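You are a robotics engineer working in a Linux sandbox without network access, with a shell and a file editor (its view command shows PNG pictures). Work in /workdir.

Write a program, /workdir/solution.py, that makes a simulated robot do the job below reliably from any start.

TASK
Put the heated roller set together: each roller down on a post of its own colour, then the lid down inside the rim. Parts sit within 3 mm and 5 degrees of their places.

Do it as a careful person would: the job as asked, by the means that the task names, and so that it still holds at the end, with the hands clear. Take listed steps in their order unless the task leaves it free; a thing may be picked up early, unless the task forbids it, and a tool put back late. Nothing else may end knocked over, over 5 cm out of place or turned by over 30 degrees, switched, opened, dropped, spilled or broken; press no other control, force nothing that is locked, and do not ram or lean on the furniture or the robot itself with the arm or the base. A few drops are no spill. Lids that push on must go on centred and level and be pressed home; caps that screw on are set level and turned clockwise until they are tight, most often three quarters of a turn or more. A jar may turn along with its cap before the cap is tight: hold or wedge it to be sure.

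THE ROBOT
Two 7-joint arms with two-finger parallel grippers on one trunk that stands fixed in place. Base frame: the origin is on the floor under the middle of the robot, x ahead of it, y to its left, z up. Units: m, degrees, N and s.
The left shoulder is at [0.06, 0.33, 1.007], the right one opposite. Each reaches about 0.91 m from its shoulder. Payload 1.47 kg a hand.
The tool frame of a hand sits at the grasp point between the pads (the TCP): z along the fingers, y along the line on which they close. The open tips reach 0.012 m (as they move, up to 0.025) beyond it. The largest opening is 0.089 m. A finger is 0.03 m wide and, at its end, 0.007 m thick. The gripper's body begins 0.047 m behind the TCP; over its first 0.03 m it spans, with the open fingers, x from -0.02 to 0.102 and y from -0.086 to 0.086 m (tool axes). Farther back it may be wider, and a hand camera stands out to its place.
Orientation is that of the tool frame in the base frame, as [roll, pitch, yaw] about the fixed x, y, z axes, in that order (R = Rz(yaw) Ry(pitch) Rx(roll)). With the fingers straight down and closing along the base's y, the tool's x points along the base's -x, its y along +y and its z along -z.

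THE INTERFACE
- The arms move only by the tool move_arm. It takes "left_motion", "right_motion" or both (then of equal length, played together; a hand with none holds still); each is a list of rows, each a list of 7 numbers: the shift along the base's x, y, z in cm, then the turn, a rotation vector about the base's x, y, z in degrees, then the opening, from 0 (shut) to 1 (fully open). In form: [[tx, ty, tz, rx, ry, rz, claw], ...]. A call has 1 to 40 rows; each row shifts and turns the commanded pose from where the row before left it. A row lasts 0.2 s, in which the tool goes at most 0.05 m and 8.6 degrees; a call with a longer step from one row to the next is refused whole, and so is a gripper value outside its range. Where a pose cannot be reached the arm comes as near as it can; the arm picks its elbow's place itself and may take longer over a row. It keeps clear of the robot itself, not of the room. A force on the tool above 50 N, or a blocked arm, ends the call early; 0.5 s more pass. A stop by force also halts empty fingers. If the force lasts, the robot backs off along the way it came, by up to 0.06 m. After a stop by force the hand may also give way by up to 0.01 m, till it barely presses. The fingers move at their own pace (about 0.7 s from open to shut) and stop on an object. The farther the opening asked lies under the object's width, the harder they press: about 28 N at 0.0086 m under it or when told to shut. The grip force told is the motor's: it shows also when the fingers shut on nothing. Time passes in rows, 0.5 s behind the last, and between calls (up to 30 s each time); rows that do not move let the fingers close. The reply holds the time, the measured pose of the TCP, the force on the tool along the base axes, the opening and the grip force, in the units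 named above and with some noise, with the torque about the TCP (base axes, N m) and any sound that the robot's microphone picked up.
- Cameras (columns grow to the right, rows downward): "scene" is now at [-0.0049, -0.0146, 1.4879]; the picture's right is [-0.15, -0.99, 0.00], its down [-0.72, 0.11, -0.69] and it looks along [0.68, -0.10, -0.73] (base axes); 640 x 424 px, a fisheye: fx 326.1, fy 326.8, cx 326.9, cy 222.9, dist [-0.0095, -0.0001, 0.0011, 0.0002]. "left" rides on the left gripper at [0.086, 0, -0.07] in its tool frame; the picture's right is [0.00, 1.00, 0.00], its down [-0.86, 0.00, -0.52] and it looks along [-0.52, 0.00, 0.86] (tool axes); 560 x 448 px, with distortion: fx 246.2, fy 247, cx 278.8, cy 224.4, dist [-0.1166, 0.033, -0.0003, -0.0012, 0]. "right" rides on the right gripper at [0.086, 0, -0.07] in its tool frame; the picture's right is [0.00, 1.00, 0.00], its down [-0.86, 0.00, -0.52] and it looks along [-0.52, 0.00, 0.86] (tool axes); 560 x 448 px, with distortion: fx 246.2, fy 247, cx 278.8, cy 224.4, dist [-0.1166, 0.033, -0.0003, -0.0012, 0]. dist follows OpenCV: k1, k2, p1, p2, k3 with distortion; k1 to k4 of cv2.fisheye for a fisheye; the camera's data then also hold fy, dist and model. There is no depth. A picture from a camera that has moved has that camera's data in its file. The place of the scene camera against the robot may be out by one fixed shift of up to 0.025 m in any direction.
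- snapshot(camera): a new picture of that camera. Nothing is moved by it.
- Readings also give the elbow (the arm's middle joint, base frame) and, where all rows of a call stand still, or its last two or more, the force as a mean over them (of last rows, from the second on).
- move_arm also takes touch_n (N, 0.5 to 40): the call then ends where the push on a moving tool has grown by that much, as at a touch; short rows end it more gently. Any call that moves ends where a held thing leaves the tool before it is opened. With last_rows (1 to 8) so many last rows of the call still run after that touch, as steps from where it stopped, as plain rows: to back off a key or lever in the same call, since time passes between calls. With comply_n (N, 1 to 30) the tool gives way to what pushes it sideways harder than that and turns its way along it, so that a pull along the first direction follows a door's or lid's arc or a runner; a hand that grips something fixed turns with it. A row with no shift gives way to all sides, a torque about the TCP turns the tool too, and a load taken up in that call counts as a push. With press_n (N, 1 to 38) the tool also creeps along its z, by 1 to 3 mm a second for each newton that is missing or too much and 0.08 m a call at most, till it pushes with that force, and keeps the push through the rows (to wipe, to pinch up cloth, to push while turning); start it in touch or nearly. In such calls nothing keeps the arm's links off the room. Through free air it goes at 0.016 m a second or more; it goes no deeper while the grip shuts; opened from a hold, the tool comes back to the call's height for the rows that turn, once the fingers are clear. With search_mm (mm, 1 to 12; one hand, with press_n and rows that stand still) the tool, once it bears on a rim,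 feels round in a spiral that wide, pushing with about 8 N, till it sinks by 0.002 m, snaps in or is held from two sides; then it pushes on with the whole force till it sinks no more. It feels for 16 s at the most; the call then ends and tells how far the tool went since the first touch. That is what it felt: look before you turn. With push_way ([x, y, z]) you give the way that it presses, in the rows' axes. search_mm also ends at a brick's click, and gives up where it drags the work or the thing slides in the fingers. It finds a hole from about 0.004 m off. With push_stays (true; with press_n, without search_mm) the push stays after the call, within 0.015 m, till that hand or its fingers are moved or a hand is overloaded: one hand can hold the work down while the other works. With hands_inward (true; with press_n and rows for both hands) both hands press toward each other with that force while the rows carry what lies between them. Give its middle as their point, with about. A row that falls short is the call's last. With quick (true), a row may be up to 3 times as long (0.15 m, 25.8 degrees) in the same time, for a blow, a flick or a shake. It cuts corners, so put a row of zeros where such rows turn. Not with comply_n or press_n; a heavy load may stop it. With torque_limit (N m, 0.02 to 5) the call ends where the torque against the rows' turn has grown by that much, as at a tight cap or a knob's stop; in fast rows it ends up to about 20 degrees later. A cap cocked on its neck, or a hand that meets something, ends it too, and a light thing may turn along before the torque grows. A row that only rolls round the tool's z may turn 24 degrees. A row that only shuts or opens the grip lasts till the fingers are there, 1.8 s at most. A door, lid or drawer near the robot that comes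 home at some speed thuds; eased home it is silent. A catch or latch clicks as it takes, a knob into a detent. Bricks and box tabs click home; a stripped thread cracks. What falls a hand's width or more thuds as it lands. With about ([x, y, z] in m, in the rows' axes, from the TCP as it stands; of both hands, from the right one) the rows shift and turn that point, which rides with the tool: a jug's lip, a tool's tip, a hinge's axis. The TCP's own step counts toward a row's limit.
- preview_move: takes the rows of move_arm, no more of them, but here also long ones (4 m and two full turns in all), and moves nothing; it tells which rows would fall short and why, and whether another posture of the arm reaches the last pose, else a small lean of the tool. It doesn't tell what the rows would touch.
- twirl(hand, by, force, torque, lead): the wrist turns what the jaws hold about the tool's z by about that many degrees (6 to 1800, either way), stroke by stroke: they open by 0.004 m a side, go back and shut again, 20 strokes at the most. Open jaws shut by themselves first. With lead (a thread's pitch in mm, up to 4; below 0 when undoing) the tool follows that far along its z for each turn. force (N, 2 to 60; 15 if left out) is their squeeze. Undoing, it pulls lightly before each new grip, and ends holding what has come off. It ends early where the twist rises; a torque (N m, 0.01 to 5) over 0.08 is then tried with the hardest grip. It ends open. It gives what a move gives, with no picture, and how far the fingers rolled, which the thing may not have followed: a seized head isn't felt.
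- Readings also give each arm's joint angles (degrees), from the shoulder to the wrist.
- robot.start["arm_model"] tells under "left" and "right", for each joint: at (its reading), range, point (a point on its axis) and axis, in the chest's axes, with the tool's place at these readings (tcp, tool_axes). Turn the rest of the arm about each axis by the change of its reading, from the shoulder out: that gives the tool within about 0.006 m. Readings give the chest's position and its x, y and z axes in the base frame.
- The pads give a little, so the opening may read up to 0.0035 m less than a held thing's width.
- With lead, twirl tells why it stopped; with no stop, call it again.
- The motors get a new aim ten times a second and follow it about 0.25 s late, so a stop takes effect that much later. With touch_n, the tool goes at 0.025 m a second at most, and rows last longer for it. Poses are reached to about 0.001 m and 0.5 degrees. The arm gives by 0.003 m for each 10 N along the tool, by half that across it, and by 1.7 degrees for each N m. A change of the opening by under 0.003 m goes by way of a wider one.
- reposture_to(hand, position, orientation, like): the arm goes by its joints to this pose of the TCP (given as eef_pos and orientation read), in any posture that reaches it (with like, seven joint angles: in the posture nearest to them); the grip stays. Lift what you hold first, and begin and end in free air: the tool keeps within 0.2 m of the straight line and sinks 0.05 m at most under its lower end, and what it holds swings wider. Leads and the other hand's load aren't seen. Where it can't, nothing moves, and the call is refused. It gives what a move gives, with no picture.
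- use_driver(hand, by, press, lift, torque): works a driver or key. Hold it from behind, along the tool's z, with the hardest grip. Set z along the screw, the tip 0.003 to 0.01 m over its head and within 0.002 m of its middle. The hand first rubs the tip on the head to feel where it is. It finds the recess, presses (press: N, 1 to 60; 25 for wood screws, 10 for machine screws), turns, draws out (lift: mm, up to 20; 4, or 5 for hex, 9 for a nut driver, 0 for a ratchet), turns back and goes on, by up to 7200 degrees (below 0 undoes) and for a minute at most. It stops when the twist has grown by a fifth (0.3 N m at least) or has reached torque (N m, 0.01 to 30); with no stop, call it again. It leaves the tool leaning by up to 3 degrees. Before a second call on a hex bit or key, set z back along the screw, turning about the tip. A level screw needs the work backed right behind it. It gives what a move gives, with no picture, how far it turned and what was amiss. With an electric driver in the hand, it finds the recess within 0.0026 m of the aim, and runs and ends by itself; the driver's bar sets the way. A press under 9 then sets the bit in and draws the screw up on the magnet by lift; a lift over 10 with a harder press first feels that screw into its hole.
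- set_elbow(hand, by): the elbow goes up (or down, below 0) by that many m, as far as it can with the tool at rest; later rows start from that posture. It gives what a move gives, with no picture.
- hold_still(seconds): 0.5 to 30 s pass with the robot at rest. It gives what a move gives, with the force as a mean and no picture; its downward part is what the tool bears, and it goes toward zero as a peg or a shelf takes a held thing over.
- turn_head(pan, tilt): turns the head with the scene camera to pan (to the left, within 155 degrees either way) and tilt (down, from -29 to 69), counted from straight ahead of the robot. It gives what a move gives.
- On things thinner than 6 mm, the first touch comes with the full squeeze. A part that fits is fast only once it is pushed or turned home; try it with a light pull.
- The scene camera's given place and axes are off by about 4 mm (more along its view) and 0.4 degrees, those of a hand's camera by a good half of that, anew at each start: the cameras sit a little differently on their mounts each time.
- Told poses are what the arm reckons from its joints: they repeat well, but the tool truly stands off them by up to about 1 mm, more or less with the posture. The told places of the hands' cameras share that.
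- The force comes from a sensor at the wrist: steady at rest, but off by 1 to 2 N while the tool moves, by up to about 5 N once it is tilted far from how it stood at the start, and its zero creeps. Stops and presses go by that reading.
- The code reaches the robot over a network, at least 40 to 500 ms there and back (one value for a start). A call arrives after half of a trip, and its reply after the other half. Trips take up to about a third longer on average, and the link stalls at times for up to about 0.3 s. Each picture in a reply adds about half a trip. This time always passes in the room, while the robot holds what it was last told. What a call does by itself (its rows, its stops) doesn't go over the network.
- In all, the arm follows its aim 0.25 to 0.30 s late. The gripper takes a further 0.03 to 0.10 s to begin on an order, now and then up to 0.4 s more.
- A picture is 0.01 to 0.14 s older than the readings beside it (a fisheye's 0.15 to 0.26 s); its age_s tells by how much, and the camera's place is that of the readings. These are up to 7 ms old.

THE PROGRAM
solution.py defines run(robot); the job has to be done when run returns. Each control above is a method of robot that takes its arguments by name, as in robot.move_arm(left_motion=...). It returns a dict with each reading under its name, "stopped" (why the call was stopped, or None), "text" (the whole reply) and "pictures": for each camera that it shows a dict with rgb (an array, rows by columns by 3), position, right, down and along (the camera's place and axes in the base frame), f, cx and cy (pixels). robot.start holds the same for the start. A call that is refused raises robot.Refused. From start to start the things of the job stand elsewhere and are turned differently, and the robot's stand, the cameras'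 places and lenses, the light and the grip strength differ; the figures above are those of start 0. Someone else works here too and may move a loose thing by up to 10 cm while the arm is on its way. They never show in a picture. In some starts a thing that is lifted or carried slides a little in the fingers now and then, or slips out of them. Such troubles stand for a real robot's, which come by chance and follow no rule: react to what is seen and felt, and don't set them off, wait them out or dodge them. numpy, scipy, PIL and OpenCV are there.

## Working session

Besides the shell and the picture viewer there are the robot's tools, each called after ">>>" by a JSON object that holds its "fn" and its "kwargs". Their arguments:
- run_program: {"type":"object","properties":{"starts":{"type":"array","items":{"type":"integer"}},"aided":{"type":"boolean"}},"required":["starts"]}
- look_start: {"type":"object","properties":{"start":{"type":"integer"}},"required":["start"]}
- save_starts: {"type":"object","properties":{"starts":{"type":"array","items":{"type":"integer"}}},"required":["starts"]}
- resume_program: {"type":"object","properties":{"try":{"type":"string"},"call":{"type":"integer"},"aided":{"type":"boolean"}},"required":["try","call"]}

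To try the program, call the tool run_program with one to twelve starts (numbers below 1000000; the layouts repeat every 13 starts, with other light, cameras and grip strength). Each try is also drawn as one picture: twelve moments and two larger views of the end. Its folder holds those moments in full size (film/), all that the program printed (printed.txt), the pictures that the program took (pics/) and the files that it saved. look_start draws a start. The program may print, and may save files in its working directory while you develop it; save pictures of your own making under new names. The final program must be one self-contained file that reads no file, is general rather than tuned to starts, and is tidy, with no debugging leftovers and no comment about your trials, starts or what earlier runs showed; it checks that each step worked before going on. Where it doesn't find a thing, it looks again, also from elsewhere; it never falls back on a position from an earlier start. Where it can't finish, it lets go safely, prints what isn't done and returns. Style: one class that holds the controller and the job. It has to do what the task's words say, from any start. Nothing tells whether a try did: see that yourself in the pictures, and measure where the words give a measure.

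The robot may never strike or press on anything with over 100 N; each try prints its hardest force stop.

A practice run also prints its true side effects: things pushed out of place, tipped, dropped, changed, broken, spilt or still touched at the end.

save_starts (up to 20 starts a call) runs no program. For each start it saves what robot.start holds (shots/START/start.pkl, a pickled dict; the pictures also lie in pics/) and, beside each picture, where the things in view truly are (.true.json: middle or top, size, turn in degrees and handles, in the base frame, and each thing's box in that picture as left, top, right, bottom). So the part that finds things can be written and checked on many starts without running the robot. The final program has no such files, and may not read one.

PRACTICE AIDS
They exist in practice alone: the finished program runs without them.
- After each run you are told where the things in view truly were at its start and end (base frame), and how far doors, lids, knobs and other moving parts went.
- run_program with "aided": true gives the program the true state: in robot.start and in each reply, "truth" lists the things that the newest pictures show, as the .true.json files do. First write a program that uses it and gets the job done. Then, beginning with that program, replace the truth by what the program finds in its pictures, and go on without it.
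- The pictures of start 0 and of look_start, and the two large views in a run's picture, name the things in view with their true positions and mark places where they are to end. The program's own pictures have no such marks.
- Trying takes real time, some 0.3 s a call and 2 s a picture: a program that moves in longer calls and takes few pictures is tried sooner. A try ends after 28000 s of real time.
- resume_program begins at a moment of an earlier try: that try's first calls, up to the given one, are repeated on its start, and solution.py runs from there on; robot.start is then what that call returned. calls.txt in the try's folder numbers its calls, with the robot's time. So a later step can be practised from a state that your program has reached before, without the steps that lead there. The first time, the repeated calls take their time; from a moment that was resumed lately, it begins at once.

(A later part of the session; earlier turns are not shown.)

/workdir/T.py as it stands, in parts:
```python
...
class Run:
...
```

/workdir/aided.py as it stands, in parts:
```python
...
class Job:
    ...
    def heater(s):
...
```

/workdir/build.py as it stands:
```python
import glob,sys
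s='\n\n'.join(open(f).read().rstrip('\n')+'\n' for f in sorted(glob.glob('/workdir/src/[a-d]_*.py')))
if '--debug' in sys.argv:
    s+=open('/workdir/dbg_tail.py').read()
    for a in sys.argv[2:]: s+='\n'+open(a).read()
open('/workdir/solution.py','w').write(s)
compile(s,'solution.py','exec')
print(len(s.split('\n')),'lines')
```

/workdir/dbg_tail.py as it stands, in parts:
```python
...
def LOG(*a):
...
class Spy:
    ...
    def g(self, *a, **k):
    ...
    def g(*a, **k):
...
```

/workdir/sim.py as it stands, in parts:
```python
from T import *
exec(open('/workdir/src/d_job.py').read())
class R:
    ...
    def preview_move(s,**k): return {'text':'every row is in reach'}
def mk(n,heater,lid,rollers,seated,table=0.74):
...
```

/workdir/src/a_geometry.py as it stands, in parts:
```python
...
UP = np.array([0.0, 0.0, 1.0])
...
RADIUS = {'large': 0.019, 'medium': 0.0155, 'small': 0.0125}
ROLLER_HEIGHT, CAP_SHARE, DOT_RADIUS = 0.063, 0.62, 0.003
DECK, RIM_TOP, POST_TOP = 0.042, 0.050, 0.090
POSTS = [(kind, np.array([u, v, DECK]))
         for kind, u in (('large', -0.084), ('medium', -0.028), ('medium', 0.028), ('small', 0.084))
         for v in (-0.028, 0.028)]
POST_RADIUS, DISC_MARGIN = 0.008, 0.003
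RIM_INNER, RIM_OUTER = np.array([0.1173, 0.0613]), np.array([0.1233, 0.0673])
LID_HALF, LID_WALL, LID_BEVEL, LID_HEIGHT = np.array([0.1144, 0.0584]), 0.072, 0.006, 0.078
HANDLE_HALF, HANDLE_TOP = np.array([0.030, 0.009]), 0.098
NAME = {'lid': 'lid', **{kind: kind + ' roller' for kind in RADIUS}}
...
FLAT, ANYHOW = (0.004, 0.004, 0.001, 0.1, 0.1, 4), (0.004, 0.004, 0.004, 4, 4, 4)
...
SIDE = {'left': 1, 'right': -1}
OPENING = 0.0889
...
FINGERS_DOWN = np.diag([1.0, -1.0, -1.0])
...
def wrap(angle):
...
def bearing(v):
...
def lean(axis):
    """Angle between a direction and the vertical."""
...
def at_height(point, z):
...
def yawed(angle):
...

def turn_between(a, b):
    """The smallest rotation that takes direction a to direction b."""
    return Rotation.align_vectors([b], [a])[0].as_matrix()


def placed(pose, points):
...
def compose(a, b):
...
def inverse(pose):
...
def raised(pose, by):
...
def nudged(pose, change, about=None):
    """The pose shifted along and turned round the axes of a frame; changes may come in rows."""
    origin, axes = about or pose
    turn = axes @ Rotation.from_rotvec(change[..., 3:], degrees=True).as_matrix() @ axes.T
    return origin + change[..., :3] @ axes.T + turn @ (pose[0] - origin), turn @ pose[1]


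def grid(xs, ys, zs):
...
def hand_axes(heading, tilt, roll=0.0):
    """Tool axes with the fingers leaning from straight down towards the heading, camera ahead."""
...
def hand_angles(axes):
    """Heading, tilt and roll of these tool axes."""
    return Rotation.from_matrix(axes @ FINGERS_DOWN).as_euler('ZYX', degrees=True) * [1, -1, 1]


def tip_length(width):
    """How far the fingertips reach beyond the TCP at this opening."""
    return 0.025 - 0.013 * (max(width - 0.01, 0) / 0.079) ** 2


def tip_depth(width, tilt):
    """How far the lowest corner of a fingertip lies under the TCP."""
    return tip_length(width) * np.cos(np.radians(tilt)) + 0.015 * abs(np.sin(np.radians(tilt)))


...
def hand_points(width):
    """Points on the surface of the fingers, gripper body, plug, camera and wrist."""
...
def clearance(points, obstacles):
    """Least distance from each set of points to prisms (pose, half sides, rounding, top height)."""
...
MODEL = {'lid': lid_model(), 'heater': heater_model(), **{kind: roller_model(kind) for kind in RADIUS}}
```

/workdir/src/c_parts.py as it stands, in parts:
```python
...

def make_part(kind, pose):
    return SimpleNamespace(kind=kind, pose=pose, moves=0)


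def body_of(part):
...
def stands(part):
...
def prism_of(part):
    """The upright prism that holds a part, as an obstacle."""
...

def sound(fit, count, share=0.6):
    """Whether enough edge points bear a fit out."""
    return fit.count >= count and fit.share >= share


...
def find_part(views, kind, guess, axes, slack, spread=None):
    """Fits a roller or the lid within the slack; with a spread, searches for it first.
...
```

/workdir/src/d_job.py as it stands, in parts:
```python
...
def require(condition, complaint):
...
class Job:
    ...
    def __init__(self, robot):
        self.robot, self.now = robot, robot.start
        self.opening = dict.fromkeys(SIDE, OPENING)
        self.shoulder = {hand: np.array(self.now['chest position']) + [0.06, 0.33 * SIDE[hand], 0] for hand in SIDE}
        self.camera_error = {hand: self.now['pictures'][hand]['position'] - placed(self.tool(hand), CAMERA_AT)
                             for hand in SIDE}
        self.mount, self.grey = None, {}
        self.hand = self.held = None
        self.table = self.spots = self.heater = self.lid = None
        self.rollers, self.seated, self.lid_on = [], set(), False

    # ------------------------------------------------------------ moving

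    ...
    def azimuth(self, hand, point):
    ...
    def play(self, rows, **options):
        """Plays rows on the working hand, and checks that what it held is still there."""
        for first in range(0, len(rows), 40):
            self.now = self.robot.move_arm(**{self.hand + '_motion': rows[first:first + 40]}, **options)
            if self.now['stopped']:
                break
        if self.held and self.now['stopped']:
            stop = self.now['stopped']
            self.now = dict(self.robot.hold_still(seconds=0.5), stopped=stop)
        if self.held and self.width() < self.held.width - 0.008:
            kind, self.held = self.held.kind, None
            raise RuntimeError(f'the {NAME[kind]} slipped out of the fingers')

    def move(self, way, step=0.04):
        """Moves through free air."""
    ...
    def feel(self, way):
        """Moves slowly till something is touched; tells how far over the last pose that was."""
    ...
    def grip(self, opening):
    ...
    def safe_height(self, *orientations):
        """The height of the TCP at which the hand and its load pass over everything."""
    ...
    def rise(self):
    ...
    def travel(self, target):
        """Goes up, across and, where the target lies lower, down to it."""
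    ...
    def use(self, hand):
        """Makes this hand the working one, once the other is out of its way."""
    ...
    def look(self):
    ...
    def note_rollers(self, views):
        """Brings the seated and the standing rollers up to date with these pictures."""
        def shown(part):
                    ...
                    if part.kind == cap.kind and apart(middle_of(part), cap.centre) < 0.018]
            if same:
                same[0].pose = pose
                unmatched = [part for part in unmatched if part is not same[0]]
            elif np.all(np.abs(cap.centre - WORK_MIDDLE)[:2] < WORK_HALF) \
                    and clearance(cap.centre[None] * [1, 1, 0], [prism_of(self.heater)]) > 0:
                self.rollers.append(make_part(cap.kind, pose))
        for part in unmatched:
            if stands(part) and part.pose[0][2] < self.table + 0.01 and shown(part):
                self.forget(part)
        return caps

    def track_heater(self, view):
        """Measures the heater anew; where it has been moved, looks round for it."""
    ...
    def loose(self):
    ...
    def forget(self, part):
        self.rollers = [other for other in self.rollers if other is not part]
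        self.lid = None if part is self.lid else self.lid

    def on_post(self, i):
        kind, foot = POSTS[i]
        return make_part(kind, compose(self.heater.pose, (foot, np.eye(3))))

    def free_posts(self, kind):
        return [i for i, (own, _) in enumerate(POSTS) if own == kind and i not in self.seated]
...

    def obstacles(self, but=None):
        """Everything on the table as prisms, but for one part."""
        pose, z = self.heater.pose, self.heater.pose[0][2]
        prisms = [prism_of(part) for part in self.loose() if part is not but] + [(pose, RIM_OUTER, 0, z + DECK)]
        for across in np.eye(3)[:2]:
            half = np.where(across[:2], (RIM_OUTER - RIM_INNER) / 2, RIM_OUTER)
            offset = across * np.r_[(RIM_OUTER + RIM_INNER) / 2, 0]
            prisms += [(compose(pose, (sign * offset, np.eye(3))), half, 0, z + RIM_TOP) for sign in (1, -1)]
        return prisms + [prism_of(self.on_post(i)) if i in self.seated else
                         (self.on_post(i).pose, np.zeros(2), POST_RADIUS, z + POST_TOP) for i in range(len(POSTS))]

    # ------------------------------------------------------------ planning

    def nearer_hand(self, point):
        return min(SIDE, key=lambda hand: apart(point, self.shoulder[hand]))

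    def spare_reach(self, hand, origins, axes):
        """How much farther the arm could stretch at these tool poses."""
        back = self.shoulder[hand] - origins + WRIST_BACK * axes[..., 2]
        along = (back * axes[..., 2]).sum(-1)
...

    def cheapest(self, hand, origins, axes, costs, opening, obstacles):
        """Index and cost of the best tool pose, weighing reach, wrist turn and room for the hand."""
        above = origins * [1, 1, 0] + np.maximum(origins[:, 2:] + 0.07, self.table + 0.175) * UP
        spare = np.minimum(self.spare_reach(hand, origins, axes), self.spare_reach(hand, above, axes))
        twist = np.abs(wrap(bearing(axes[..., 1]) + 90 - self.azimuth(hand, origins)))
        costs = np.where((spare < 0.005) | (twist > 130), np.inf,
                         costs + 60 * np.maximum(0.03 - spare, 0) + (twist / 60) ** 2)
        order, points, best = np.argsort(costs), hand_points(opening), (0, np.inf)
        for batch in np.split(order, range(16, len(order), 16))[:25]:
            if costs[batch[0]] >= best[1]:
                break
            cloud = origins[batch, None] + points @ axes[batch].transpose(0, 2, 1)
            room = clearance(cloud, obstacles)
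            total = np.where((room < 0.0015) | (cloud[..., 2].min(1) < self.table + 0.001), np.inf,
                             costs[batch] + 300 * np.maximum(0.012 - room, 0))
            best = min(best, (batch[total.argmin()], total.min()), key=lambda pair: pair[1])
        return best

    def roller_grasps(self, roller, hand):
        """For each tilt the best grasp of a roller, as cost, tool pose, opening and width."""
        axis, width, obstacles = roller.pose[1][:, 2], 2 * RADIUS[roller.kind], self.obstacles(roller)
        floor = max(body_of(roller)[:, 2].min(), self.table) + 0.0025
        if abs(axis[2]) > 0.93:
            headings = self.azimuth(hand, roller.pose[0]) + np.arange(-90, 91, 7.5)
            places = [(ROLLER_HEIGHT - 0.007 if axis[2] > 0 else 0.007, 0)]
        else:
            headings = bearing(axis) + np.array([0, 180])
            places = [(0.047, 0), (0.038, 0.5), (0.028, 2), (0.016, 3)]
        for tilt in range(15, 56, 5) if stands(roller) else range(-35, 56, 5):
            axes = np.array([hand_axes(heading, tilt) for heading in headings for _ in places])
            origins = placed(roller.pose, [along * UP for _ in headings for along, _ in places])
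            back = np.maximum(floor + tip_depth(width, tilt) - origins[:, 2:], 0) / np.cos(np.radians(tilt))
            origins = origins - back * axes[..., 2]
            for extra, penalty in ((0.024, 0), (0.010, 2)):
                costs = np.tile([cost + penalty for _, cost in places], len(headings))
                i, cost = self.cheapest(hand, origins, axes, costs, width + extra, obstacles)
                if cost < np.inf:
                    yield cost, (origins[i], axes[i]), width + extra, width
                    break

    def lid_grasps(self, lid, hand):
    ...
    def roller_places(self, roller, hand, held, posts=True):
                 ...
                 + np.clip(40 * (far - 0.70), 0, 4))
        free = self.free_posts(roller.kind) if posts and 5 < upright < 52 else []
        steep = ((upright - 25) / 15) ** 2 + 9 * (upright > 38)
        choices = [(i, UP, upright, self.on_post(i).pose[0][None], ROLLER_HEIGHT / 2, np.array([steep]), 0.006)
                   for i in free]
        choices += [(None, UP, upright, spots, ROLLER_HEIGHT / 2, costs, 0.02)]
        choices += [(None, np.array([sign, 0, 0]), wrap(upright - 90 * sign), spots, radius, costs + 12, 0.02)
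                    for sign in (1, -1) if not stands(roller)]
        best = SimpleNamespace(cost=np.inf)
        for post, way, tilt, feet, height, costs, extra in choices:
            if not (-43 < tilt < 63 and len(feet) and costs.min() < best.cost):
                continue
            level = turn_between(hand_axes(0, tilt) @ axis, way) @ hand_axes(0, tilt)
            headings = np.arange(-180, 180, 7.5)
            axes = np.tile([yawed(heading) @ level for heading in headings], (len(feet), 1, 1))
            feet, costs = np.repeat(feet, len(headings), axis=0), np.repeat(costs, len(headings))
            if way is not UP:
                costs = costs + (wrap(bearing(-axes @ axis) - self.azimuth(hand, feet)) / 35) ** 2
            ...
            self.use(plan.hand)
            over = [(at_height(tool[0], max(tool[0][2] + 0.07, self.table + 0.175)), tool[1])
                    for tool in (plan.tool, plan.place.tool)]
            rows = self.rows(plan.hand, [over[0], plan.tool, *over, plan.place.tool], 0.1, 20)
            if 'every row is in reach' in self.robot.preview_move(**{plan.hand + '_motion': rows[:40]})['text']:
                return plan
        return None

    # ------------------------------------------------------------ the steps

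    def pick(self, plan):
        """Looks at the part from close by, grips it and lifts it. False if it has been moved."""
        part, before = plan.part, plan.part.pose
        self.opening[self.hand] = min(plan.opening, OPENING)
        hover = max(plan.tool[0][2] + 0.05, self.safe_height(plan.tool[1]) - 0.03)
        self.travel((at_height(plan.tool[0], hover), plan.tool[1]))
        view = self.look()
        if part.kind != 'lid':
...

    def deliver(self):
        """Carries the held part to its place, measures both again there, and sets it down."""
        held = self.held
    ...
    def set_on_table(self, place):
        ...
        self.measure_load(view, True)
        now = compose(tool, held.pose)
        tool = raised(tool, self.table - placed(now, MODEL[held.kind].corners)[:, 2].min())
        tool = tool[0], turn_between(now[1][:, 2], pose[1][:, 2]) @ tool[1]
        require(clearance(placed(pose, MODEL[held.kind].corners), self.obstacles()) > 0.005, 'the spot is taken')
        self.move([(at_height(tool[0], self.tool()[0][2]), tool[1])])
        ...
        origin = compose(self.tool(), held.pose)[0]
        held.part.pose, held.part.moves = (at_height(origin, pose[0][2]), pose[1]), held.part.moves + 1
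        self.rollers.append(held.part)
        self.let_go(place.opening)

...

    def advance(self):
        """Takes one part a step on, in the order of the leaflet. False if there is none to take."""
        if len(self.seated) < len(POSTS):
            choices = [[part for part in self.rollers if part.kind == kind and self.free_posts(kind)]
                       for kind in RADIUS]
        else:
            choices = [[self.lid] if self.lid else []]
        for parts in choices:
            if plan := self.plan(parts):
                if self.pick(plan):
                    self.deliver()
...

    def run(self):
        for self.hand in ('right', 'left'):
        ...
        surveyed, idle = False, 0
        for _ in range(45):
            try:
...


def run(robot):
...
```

```bash
cd /workdir && cp -r src src_v1 && python - <<'EOF'
import re
def sub(path, old, new, count=1):
    s=open(path).read()
    assert s.count(old)>=1, old
    open(path,'w').write(s.replace(old,new,count))
A,C,D='src/a_geometry.py','src/c_parts.py','src/d_job.py'
sub(A,"as_matrix() @ axes.T\n","as_matrix() @ np.linalg.inv(axes)\n")
sub(A,'''def tip_depth(width, tilt):
    """How far the lowest corner of a fingertip lies under the TCP."""
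    return tip_length(width) * np.cos(np.radians(tilt)) + 0.015 * abs(np.sin(np.radians(tilt)))
''','''def tip_depth(width, axes):
    """How far the lowest corner of the fingertips lies under the TCP."""
    return np.abs(axes[..., 2, :]) @ [0.015, width / 2 + 0.007, tip_length(width)]
''')
sub(C,'''def make_part(kind, pose):
    return SimpleNamespace(kind=kind, pose=pose, moves=0)''','''def make_part(kind, pose, post=None):
    return SimpleNamespace(kind=kind, pose=pose, post=post, moves=0)''')
s=open(D).read()
a=s.index('    def cheapest(');b=s.index('    # ------------------------------------------------------------ the steps')
s=s[:a]+'''    def cheapest(self, hand, origins, axes, costs, opening, obstacles):
        """Index and cost of the best tool pose, weighing reach, the wrist's angles and room for the hand."""
        above = origins * [1, 1, 0] + np.maximum(origins[:, 2:] + 0.07, self.table + 0.175) * UP
        spare = np.minimum(self.spare_reach(hand, origins, axes), self.spare_reach(hand, above, axes))
        heading, tilt, roll = hand_angles(axes).T
        twist = np.abs(wrap(heading - self.azimuth(hand, origins)))
        costs = costs + 60 * np.maximum(0.03 - spare, 0) + (twist / 60) ** 2 + ((tilt - 25) / 40) ** 2
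        costs = np.where((spare > 0.002) & (twist < 130) & workable(axes), costs + (roll / 15) ** 2, np.inf)
        order, points, best = np.argsort(costs), hand_points(opening), (0, np.inf)
        for batch in np.split(order, range(16, len(order), 16))[:40]:
            if costs[batch[0]] >= best[1]:
                break
            cloud = origins[batch, None] + points @ axes[batch].transpose(0, 2, 1)
            room = clearance(cloud, obstacles)
            total = np.where((room < 0.001) | (cloud[..., 2].min(1) < self.table), np.inf,
                             costs[batch] + 300 * np.maximum(0.012 - room, 0))
            best = min(best, (batch[total.argmin()], total.min()), key=lambda pair: pair[1])
        return best

    def roller_grasps(self, roller, hand, obstacles):
        """For each angle between fingers and roller the best grasp: cost, tool pose, opening and width."""
        floor = max(body_of(roller)[:, 2].min(), self.table) + 0.002
        for origins, axes, costs, width in holds_of(roller, floor):
            best = np.inf,
            for extra, penalty in ((0.024, 0), (0.012, 1.5), (0.005, 4)):
                if penalty < best[0]:
                    i, cost = self.cheapest(hand, origins, axes, costs + penalty, width + extra, obstacles)
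                    best = min(best, (cost, (origins[i], axes[i]), width + extra, width), key=lambda g: g[0])
            if best[0] < np.inf:
                yield best

    def lid_grasps(self, lid, hand, obstacles):
        """The grasps of the handle, across it or at need along it, in the same form."""
        for heading in (0, 90, 180, 270):
            width = 2 * HANDLE_HALF[0 if heading % 180 else 1]
            for tilt in range(0, 46, 5):
                axes = hand_axes(heading, tilt)
                tool = compose(lid.pose, ((LID_HEIGHT + 0.003 + tip_depth(width, axes)) * UP, axes))
                penalty = (4 if heading % 180 else 0) + ((tilt - 18) / 15) ** 2
                _, cost = self.cheapest(hand, tool[0][None], tool[1][None], penalty, width + 0.028, obstacles)
                if cost < np.inf:
                    yield cost, tool, width + 0.028, width

    def roller_places(self, roller, hand, held, width, posts):
        """The best place for a roller held like this: a post, else upright or lying on the table."""
        axis, obstacles = held[1][:, 2], self.obstacles(roller)
        room = clearance(self.spots[:, None], obstacles)
        spots, room = self.spots[room > 0.04], room[room > 0.04]
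        far = apart(spots, self.shoulder[self.nearer_hand(self.heater.pose[0])])
        costs = (6 + 5 * roller.moves + 60 * np.maximum(0.08 - room, 0) + 2 * apart(spots, roller.pose[0])
                 + np.clip(40 * (far - 0.70), 0, 4))
        upright = np.degrees(np.arctan2(axis[0], -axis[2]))
        if abs(axis[1]) > 0.7:
            choices = [(None, np.array([0, 1.0, 0]) * -np.sign(axis[1]), 20, spots, costs + 12)]
        else:
            steep = np.array([((upright - 25) / 15) ** 2 + 9 * (upright > 38)])
            choices = [(i, UP, upright, self.on_post(i).pose[0][None], steep)
                       for i in self.free_posts(roller.kind) if posts and 10 < upright < 52
                       and clearance(body_of(self.on_post(i)), self.prisms(roller)) > 0]
            choices += [(None, UP, upright, spots, costs)]
            choices += [(None, np.array([sign, 0, 0]), wrap(upright - 90 * sign), spots, costs + 12)
                        for sign in (1, -1) if not stands(roller)]
        best, headings = SimpleNamespace(cost=np.inf), np.array([yawed(a) for a in np.arange(0, 360, 7.5)])
        for post, way, tilt, feet, costs in choices:
            level = turn_between(hand_axes(0, tilt) @ axis, way) @ hand_axes(0, tilt)
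            if not (workable(level) and len(feet) and costs.min() < best.cost):
                continue
            axes = np.tile(headings @ level, (len(feet), 1, 1))
            feet, costs = np.repeat(feet, len(headings), axis=0), np.repeat(costs, len(headings))
            origins = feet - axes @ held[0]
            if way is not UP:
                costs = costs + (wrap(bearing(-axes @ axis) - self.azimuth(hand, feet)) / 35) ** 2
                origins += RADIUS[roller.kind] * UP - ROLLER_HEIGHT / 2 * axes @ axis
                origins[:, 2] = np.maximum(origins[:, 2], self.table + 0.001 + tip_depth(width, level))
            opening = width + (0.02 if post is None else 0.006)
            i, cost = self.cheapest(hand, origins, axes, costs, opening, obstacles)
            if cost < best.cost:
                best = SimpleNamespace(cost=cost, tool=(origins[i], axes[i]), post=post, opening=opening,
                                       in_heater=post is not None)
        return best

    def lid_places(self, hand, held, width):
        """The better way round to set the lid, held like this, into the rim."""
        tools = [compose(compose(self.heater.pose, (DECK * UP, yawed(turn))), inverse(held)) for turn in (0, 180)]
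        i, cost = self.cheapest(hand, *map(np.array, zip(*tools)), 0, width, [])
        return SimpleNamespace(cost=cost, tool=tools[i], post=None, opening=width + 0.02, in_heater=True)

    def place_for(self, part, hand, held, width, posts=True):
        if part.kind == 'lid':
            return self.lid_places(hand, held, width)
        return self.roller_places(part, hand, held, width, posts and part.post is None)

    def plan(self, parts):
        """The cheapest way of taking one of these parts a step on that the arm confirms, or None."""
        plans = []
        for part in parts:
            for hand in SIDE:
                grasps = self.lid_grasps if part.kind == 'lid' else self.roller_grasps
                plans += [SimpleNamespace(cost=cost + 0.5 * (hand != self.hand) + 3 * self.attempts(hand, tool),
                                          part=part, hand=hand, tool=tool, opening=opening, width=width, place=None)
                          for cost, tool, opening, width in grasps(part, hand, self.obstacles(part))]
        refused = 0
        while plans and refused < 12:
            plan = plans.pop(np.argmin([plan.cost for plan in plans]))
            if plan.place is None:
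                plan.place = self.place_for(plan.part, plan.hand, compose(inverse(plan.tool), plan.part.pose),
                                            plan.width)
                plan.cost += plan.place.cost
                plans += [plan] * bool(plan.cost < np.inf)
            elif self.in_reach(plan):
                return plan
            else:
                refused += 1
        return None

    def attempts(self, hand, tool):
        """How often a grasp like this one has been tried."""
        return sum(other == hand and np.linalg.norm(origin - tool[0]) < 0.015 and np.trace(axes.T @ tool[1]) > 2.96
                   for other, (origin, axes) in self.tried)

    def in_reach(self, plan):
        self.use(plan.hand)
        over = [(at_height(tool[0], max(tool[0][2] + 0.07, self.table + 0.175)), tool[1])
                for tool in (plan.tool, plan.place.tool)]
        rows = self.rows(plan.hand, [over[0], plan.tool, *over, plan.place.tool], 0.1, 20)
        return 'every row is in reach' in self.robot.preview_move(**{plan.hand + '_motion': rows[:40]})['text']

    def awkward(self, roller):
        """Whether a roller has fallen, or will be hard to get at once the other posts are filled."""
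        if not stands(roller) or roller.pose[0][2] > self.table + 0.01:
            return True
        full = self.heater_prisms(range(len(POSTS)))
        return not any(cost < 4 for hand in SIDE for cost, *_ in self.roller_grasps(roller, hand, full))

    def choices(self):
        """Groups of parts to go on with, the most pressing first; else in the order of the leaflet."""
        if len(self.seated) == len(POSTS):
            yield [self.lid] if self.lid else []
            return
        wanted = [roller for roller in self.rollers if self.free_posts(roller.kind)]
        awkward = [roller for roller in wanted if self.awkward(roller)]
        yield awkward
        others = [roller for roller in wanted if all(roller is not other for other in awkward)]
        others += [self.on_post(i) for i in self.seated if self.lifted_out < 5]
        for gap, roller in sorted(((min(apart(middle_of(one), middle_of(roller)) for one in awkward), roller)
                                   for roller in others if awkward), key=lambda pair: pair[0]):
            if gap < 0.10:
                yield [roller]
        for kind in RADIUS:
            yield [roller for roller in others if roller.kind == kind and roller.post is None]

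'''+s[b:]
a=s.index('    def obstacles(');b=s.index('    # ------------------------------------------------------------ planning')
s=s[:a]+'''    def prisms(self, but=None):
        return [prism_of(part) for part in self.loose() if part is not but]

    def heater_prisms(self, seated):
        pose, z = self.heater.pose, self.heater.pose[0][2]
        prisms = [(pose, RIM_OUTER, 0, z + DECK)]
        for across in np.eye(3)[:2]:
            half = np.where(across[:2], (RIM_OUTER - RIM_INNER) / 2, RIM_OUTER)
            offset = across * np.r_[(RIM_OUTER + RIM_INNER) / 2, 0]
            prisms += [(compose(pose, (sign * offset, np.eye(3))), half, 0, z + RIM_TOP) for sign in (1, -1)]
        return prisms + [prism_of(self.on_post(i)) if i in seated else
                         (self.on_post(i).pose, np.zeros(2), POST_RADIUS, z + POST_TOP) for i in range(len(POSTS))]

    def obstacles(self, but):
        """Everything on the table as prisms, but for one part."""
        return self.prisms(but) + self.heater_prisms(self.seated - {but.post})

'''+s[b:]
a=s.index('    def advance(');b=s.index('    def run(self)')
s=s[:a]+'''    def advance(self):
        """Takes one part a step on. False if there is none to take."""
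        for parts in self.choices():
            if plan := self.plan(parts):
                if self.pick(plan):
                    self.deliver()
                return True
        return False

'''+s[b:]
open(D,'w').write(s)
sub(D,"compose(self.heater.pose, (foot, np.eye(3))))","compose(self.heater.pose, (foot, np.eye(3))), i)")
sub(D,"        self.rollers, self.seated, self.lid_on = [], set(), False\n","        self.rollers, self.seated, self.lid_on = [], set(), False\n        self.tried, self.lifted_out = [], 0\n")
sub(D,'''        if self.held and self.now['stopped']:
            stop = self.now['stopped']
            self.now = dict(self.robot.hold_still(seconds=0.5), stopped=stop)
        if self.held and self.width() < self.held.width - 0.008:
''','''        if self.held and (self.now['stopped'] or self.width() < self.held.width - 0.002):
            self.now = dict(self.robot.hold_still(seconds=0.8), stopped=self.now['stopped'])
        if self.held and self.width() < min(self.held.width, 2 * RADIUS.get(self.held.kind, 0.009)) - 0.008:
''')
sub(A,'''def tip_length(''','''def workable(axes):
    """Whether the wrist can be asked for these tool axes."""
    _, tilt, roll = hand_angles(axes).T
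    return (-43 < tilt) & (tilt < 63) & (np.abs(roll) < 36)


def tip_length(''')
sub(C,'''def sound(''','''def holds_of(roller, floor):
    """Ways to hold a roller, by its sides or its ends, with the fingertips over the floor.

    For each angle between fingers and roller: origins, axes and costs of tool poses, and the width.
    """
    foot, axis, radius = roller.pose[0], roller.pose[1][:, 2], RADIUS[roller.kind]
    spins = Rotation.from_euler('ZYZ', [[bearing(axis), lean(axis), spin] for spin in np.arange(0, 360, 7.5)],
                                degrees=True).as_matrix()
    line = foot + np.arange(0.001, ROLLER_HEIGHT, 0.002)[:, None] * axis
    sides = grid([0.056, 0.047, 0.038, 0.028, 0.016, 0.007], [0], [0, 0.007, 0.013])
    ends = grid([ROLLER_HEIGHT / 2], [0, -0.007, 0.007], [0, 0.007])
    ways = [(hand_axes(0, angle), 2 * radius, sides) for angle in range(-180, 180, 5)]
    for hold, width, points in ways + [(hand_axes(0, 0, roll), ROLLER_HEIGHT, ends) for roll in (90, -90)]:
        axes = spins @ hold
        axes = axes[workable(axes) & (np.abs(hand_angles(axes)[:, 1] - 10) < 47)]
        along, aside, back = np.tile(points, (len(axes), 1)).T
        axes = np.repeat(axes, len(points), axis=0)
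        origins = foot + along[:, None] * axis + aside[:, None] * axes[..., 0]
        back = back + np.maximum(floor + tip_depth(width, axes) - origins[:, 2], 0) / -axes[:, 2, 2]
        origins = origins - back[:, None] * axes[..., 2]
        x, _, z = ((line - origins[:, None]) @ axes).transpose(2, 0, 1)
        gripped = 0.002 * ((np.abs(x) < 0.014) & (np.abs(z - tip_length(width) + 0.019) < 0.016)).sum(1)
        costs = 150 * np.maximum(0.026 - gripped, 0) + 60 * (0.056 - along) + 100 * np.abs(aside) + 40 * back
        good = (gripped > 0.009) & (z.min(1) > radius - 0.045)
        if good.any():
            yield origins[good], axes[good], costs[good], width


def sound(''')
EOF
cat > t13.py <<'EOF'
from sim import *
def show(p):
    if not p: print('no plan'); return
    print(p.part.kind,p.part.pose[0],p.part.post,p.hand,round(p.cost,1),hand_angles(p.tool[1]),placed(inverse(p.part.pose),p.tool[0])*1000,round(p.opening,3),'->',p.place.post,p.place.tool[0],hand_angles(p.place.tool[1]))
for seated in ([],[0,2,3,4,6,7]):
    j=mk(11,(0.735,-0.1507,-90),(0.7058,-0.436,79),[('medium',0.8862,-0.0871),('large',0.7159,0.0079,3),('small',0.6,0.1)],seated)
    for r in j.rollers:
        t=time.time(); print(j.awkward(r),end=' '); show(j.plan([r])); print(time.time()-t)
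EOF
python t13.py
```

```text
True medium [ 0.89 -0.09  0.74] None right 9.7 [37.5 45.   0. ] [-3.93 -3.01 60.95] 0.055 -> None [ 0.57 -0.1   0.8 ] [22.5 45.   0. ]
1.4571058750152588
True large [0.72 0.01 0.76] None left 24.1 [-87.  45.  -0.] [-7.54  6.79 31.5 ] 0.087 -> None [ 0.57 -0.    0.77] [37.5 20.  -0. ]
2.658414125442505
False small [0.6  0.1  0.74] None right 1.9 [37.5 25.   0. ] [ 0.  0. 56.] 0.049 -> 7 [ 0.76 -0.23  0.84] [ 7.5 25.  -0. ]
1.5052144527435303
True medium [ 0.89 -0.09  0.74] None right 14.1 [37.5 45.   0. ] [-7.29 -5.6  65.19] 0.055 -> None [ 0.57 -0.1   0.81] [22.5 45.   0. ]
1.4520695209503174
True large [0.72 0.01 0.76] None left 24.1 [-87.  45.  -0.] [-7.54  6.79 31.5 ] 0.087 -> None [ 0.57 -0.    0.77] [37.5 20.  -0. ]
2.561499834060669
False small [0.6  0.1  0.74] None left 6.0 [-22.5  25.   -0. ] [ 0.  0. 56.] 0.049 -> None [0.6 0.1 0.8] [-22.5  25.   -0. ]
1.5166072845458984<string>:573: UserWarning: Gimbal lock detected. Setting third angle to zero since it is not possible to uniquely determine all angles.
<string>:363: UserWarning: Gimbal lock detected. Setting third angle to zero since it is not possible to uniquely determine all angles.
<string>:406: UserWarning: Gimbal lock detected. Setting third angle to zero since it is not possible to uniquely determine all angles.
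```

```bash
cd /workdir && python - <<'EOF'
def sub(path, old, new, count=1):
    s=open(path).read()
    assert s.count(old)>=1, old
    open(path,'w').write(s.replace(old,new,count))
A,C,D='src/a_geometry.py','src/c_parts.py','src/d_job.py'
sub(A,'''    return Rotation.from_matrix(axes @ FINGERS_DOWN).as_euler('ZYX', degrees=True) * [1, -1, 1]
''','''    rise = np.clip(axes[..., 2, :], -1, 1).T
    return np.stack([bearing(axes[..., 0]), *np.degrees([np.arcsin(rise[0]), np.arctan2(-rise[1], -rise[2])])], -1)
''')
sub(C,'''    spins = Rotation.from_euler('ZYZ', [[bearing(axis), lean(axis), spin] for spin in np.arange(0, 360, 7.5)],
                                degrees=True).as_matrix()
''','''    spins = Rotation.from_euler('ZY', [bearing(axis), lean(axis)], degrees=True).as_matrix() @ HEADINGS
''')
sub(A,'''def turn_between(''','''HEADINGS = np.array([yawed(angle) for angle in np.arange(0, 360, 7.5)])


def turn_between(''')
sub(D,"        best, headings = SimpleNamespace(cost=np.inf), np.array([yawed(a) for a in np.arange(0, 360, 7.5)])\n","        best = SimpleNamespace(cost=np.inf)\n")
sub(D,"np.tile(headings @ level","np.tile(HEADINGS @ level")
sub(D,"np.repeat(feet, len(headings), axis=0), np.repeat(costs, len(headings))","np.repeat(feet, len(HEADINGS), axis=0), np.repeat(costs, len(HEADINGS))")
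sub(D,"self.width() < min(self.held.width, 2 * RADIUS.get(self.held.kind, 0.009)) - 0.008:","self.width() < 0.01:")
s=open(D).read()
a=s.index('    def pick(');b=s.index('    def deliver(')
s=s[:a]+'''    def find_again(self, part, view):
        """Corrects a part's pose from a close picture; tells whether it is still about there."""
        if part.post is not None:
            self.track_heater(view)
            part.pose = self.on_post(part.post).pose
        elif part.kind != 'lid' and self.stands_on_table(part):
            count = len(self.rollers)
            self.note_rollers([view])
            require(len(self.rollers) >= count, 'a roller is not where it was')
            return any(other is part for other in self.rollers)
        else:
            flat = body_of(part)[:, 2].min() < self.table + 0.003 and abs(lean(part.pose[1][:, 2]) % 90 - 45) > 43
            fit = find_part([view], part.kind, part.pose, np.eye(3), FLAT if flat else np.array(ANYHOW) / 2)
            require(sound(fit, 15, 0.5), f'the {NAME[part.kind]} is not where it was')
            part.pose = fit.pose
        return True

    def pick(self, plan):
        """Looks at the part from close by, grips it and lifts it. False if that needs a new plan."""
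        part, before = plan.part, plan.part.pose
        self.opening[self.hand] = min(plan.opening, OPENING)
        hover = max(plan.tool[0][2] + 0.05, self.safe_height(plan.tool[1]) - 0.03)
        self.travel((at_height(plan.tool[0], hover), plan.tool[1]))
        if not self.find_again(part, self.look()):
            return False
        turn = part.pose[1] @ before[1].T if part.kind == 'lid' else turn_between(before[1][:, 2], part.pose[1][:, 2])
        tool = part.pose[0] + turn @ (plan.tool[0] - before[0]), turn @ plan.tool[1]
        if apart(tool[0], plan.tool[0]) > 0.006 \\
                or clearance(placed(tool, hand_points(plan.opening)), self.obstacles(part)) < -0.0015:
            return False
        self.tried.append((self.hand, tool))
        require(self.feel([(at_height(tool[0], hover - 0.005), tool[1]), tool]) < 0.004,
                'the fingers met something on their way down')
        self.grip(0)
        if abs(self.width() - plan.width) > 0.005:
            self.grip(plan.opening)
            raise RuntimeError(f'the fingers did not close on the {NAME[part.kind]}')
        self.held = SimpleNamespace(kind=part.kind, pose=compose(inverse(self.tool()), part.pose), part=part,
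                                    width=self.width(), cap=None, taken_at=self.tool())
        self.forget(part)
        self.rise()
        return True

'''+s[b:]
open(D,'w').write(s)
sub(D,'''        self.lid = None if part is self.lid else self.lid
''','''        self.lid = None if part is self.lid else self.lid
        self.seated.discard(part.post)
        self.lifted_out += part.post is not None

    def stands_on_table(self, roller):
        return stands(roller) and roller.pose[0][2] < self.table + 0.01
''')
sub(D,"if stands(part) and part.pose[0][2] < self.table + 0.01 and shown(part):","if self.stands_on_table(part) and shown(part):")
sub(D,"        if not stands(roller) or roller.pose[0][2] > self.table + 0.01:\n","        if not self.stands_on_table(roller):\n")
sub(D,"                self.forget(part)\n        return caps\n","                self.forget(part)\n")
sub(D,'''        now = compose(tool, held.pose)
        tool = raised(tool, self.table - placed(now, MODEL[held.kind].corners)[:, 2].min())
        tool = tool[0], turn_between(now[1][:, 2], pose[1][:, 2]) @ tool[1]
''','''        axes = turn_between(tool[1] @ held.pose[1][:, 2], pose[1][:, 2]) @ tool[1]
        depth = max(-(body_of(held) @ axes[2]).min(), tip_depth(held.width, axes))
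        tool = at_height(tool[0], self.table + depth), axes
''')
sub(D,'''        held.part.pose, held.part.moves = (at_height(origin, pose[0][2]), pose[1]), held.part.moves + 1
        self.rollers.append(held.part)
''','''        roller = make_part(held.kind, (origin, pose[1]))
        roller.pose, roller.moves = raised(roller.pose, self.table - body_of(roller)[:, 2].min()), held.part.moves + 1
        self.rollers.append(roller)
''')
sub(D,"for _ in range(45):","for _ in range(80):")
EOF
cat > hook_drop.py <<'EOF'
def HOOK(job):
    rng = np.random.default_rng(int(abs(job.now['left_eef_pos'][0]) * 1e5) + SALT)
    orig = job.deliver
    state = {'n': 0}
    def deliver():
        held = job.held
        if held.kind != 'lid' and stands(held.part) and held.part.moves == 0 and held.part.post is None and state['n'] < 3 and rng.random() < 0.35:
            state['n'] += 1
            p = placed(job.heater.pose, np.r_[rng.uniform(-1, 1, 2) * [0.12, 0.065], 0])
            axes = hand_axes(job.azimuth(job.hand, p), hand_angles(job.tool()[1])[1])
            tgt = at_height(p, job.safe_height(axes))
            if job.spare_reach(job.hand, tgt, axes) > 0.01:
                job.travel((tgt - 0.03 * axes[:, 1] * [1, 1, 0], axes))
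                LOG('DROP', held.kind, 'at', placed(inverse(job.heater.pose), p), 'seated', sorted(job.seated))
                job.held = None; job.opening[job.hand] = 0.05
                job.move([(tgt + 0.03 * axes[:, 1] * [1, 1, 0], axes)], 0.02)
                raise RuntimeError('dropped on purpose')
        return orig()
    job.deliver = deliver
SALT = 1
EOF
python t13.py && python build.py --debug hook_drop.py
```

```text
True medium [ 0.89 -0.09  0.74] None right 9.7 [37.5 45.  -0. ] [-3.93 -3.01 60.95] 0.055 -> None [ 0.57 -0.1   0.8 ] [22.5 45.  -0. ]
1.2561233043670654
True large [0.72 0.01 0.76] None left 24.1 [-87.  45.   0.] [-7.54  6.79 31.5 ] 0.087 -> None [ 0.57 -0.    0.77] [37.5 20.  -0. ]
2.559004783630371
False small [0.6  0.1  0.74] None right 1.9 [37.5 25.  -0. ] [ 0.  0. 56.] 0.049 -> 7 [ 0.76 -0.23  0.84] [ 7.5 25.  -0. ]
1.3796055316925049
True medium [ 0.89 -0.09  0.74] None right 14.1 [37.5 45.  -0. ] [-7.29 -5.6  65.19] 0.055 -> None [ 0.57 -0.1   0.81] [22.5 45.  -0. ]
1.290755033493042
True large [0.72 0.01 0.76] None left 24.1 [-87.  45.   0.] [-7.54  6.79 31.5 ] 0.087 -> None [ 0.57 -0.    0.77] [37.5 20.  -0. ]
2.3809802532196045
False small [0.6  0.1  0.74] None left 6.0 [-22.5  25.   -0. ] [ 0.  0. 56.] 0.049 -> None [0.6 0.1 0.8] [-22.5  25.   -0. ]
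1.1897459030151367
1444 lines
```

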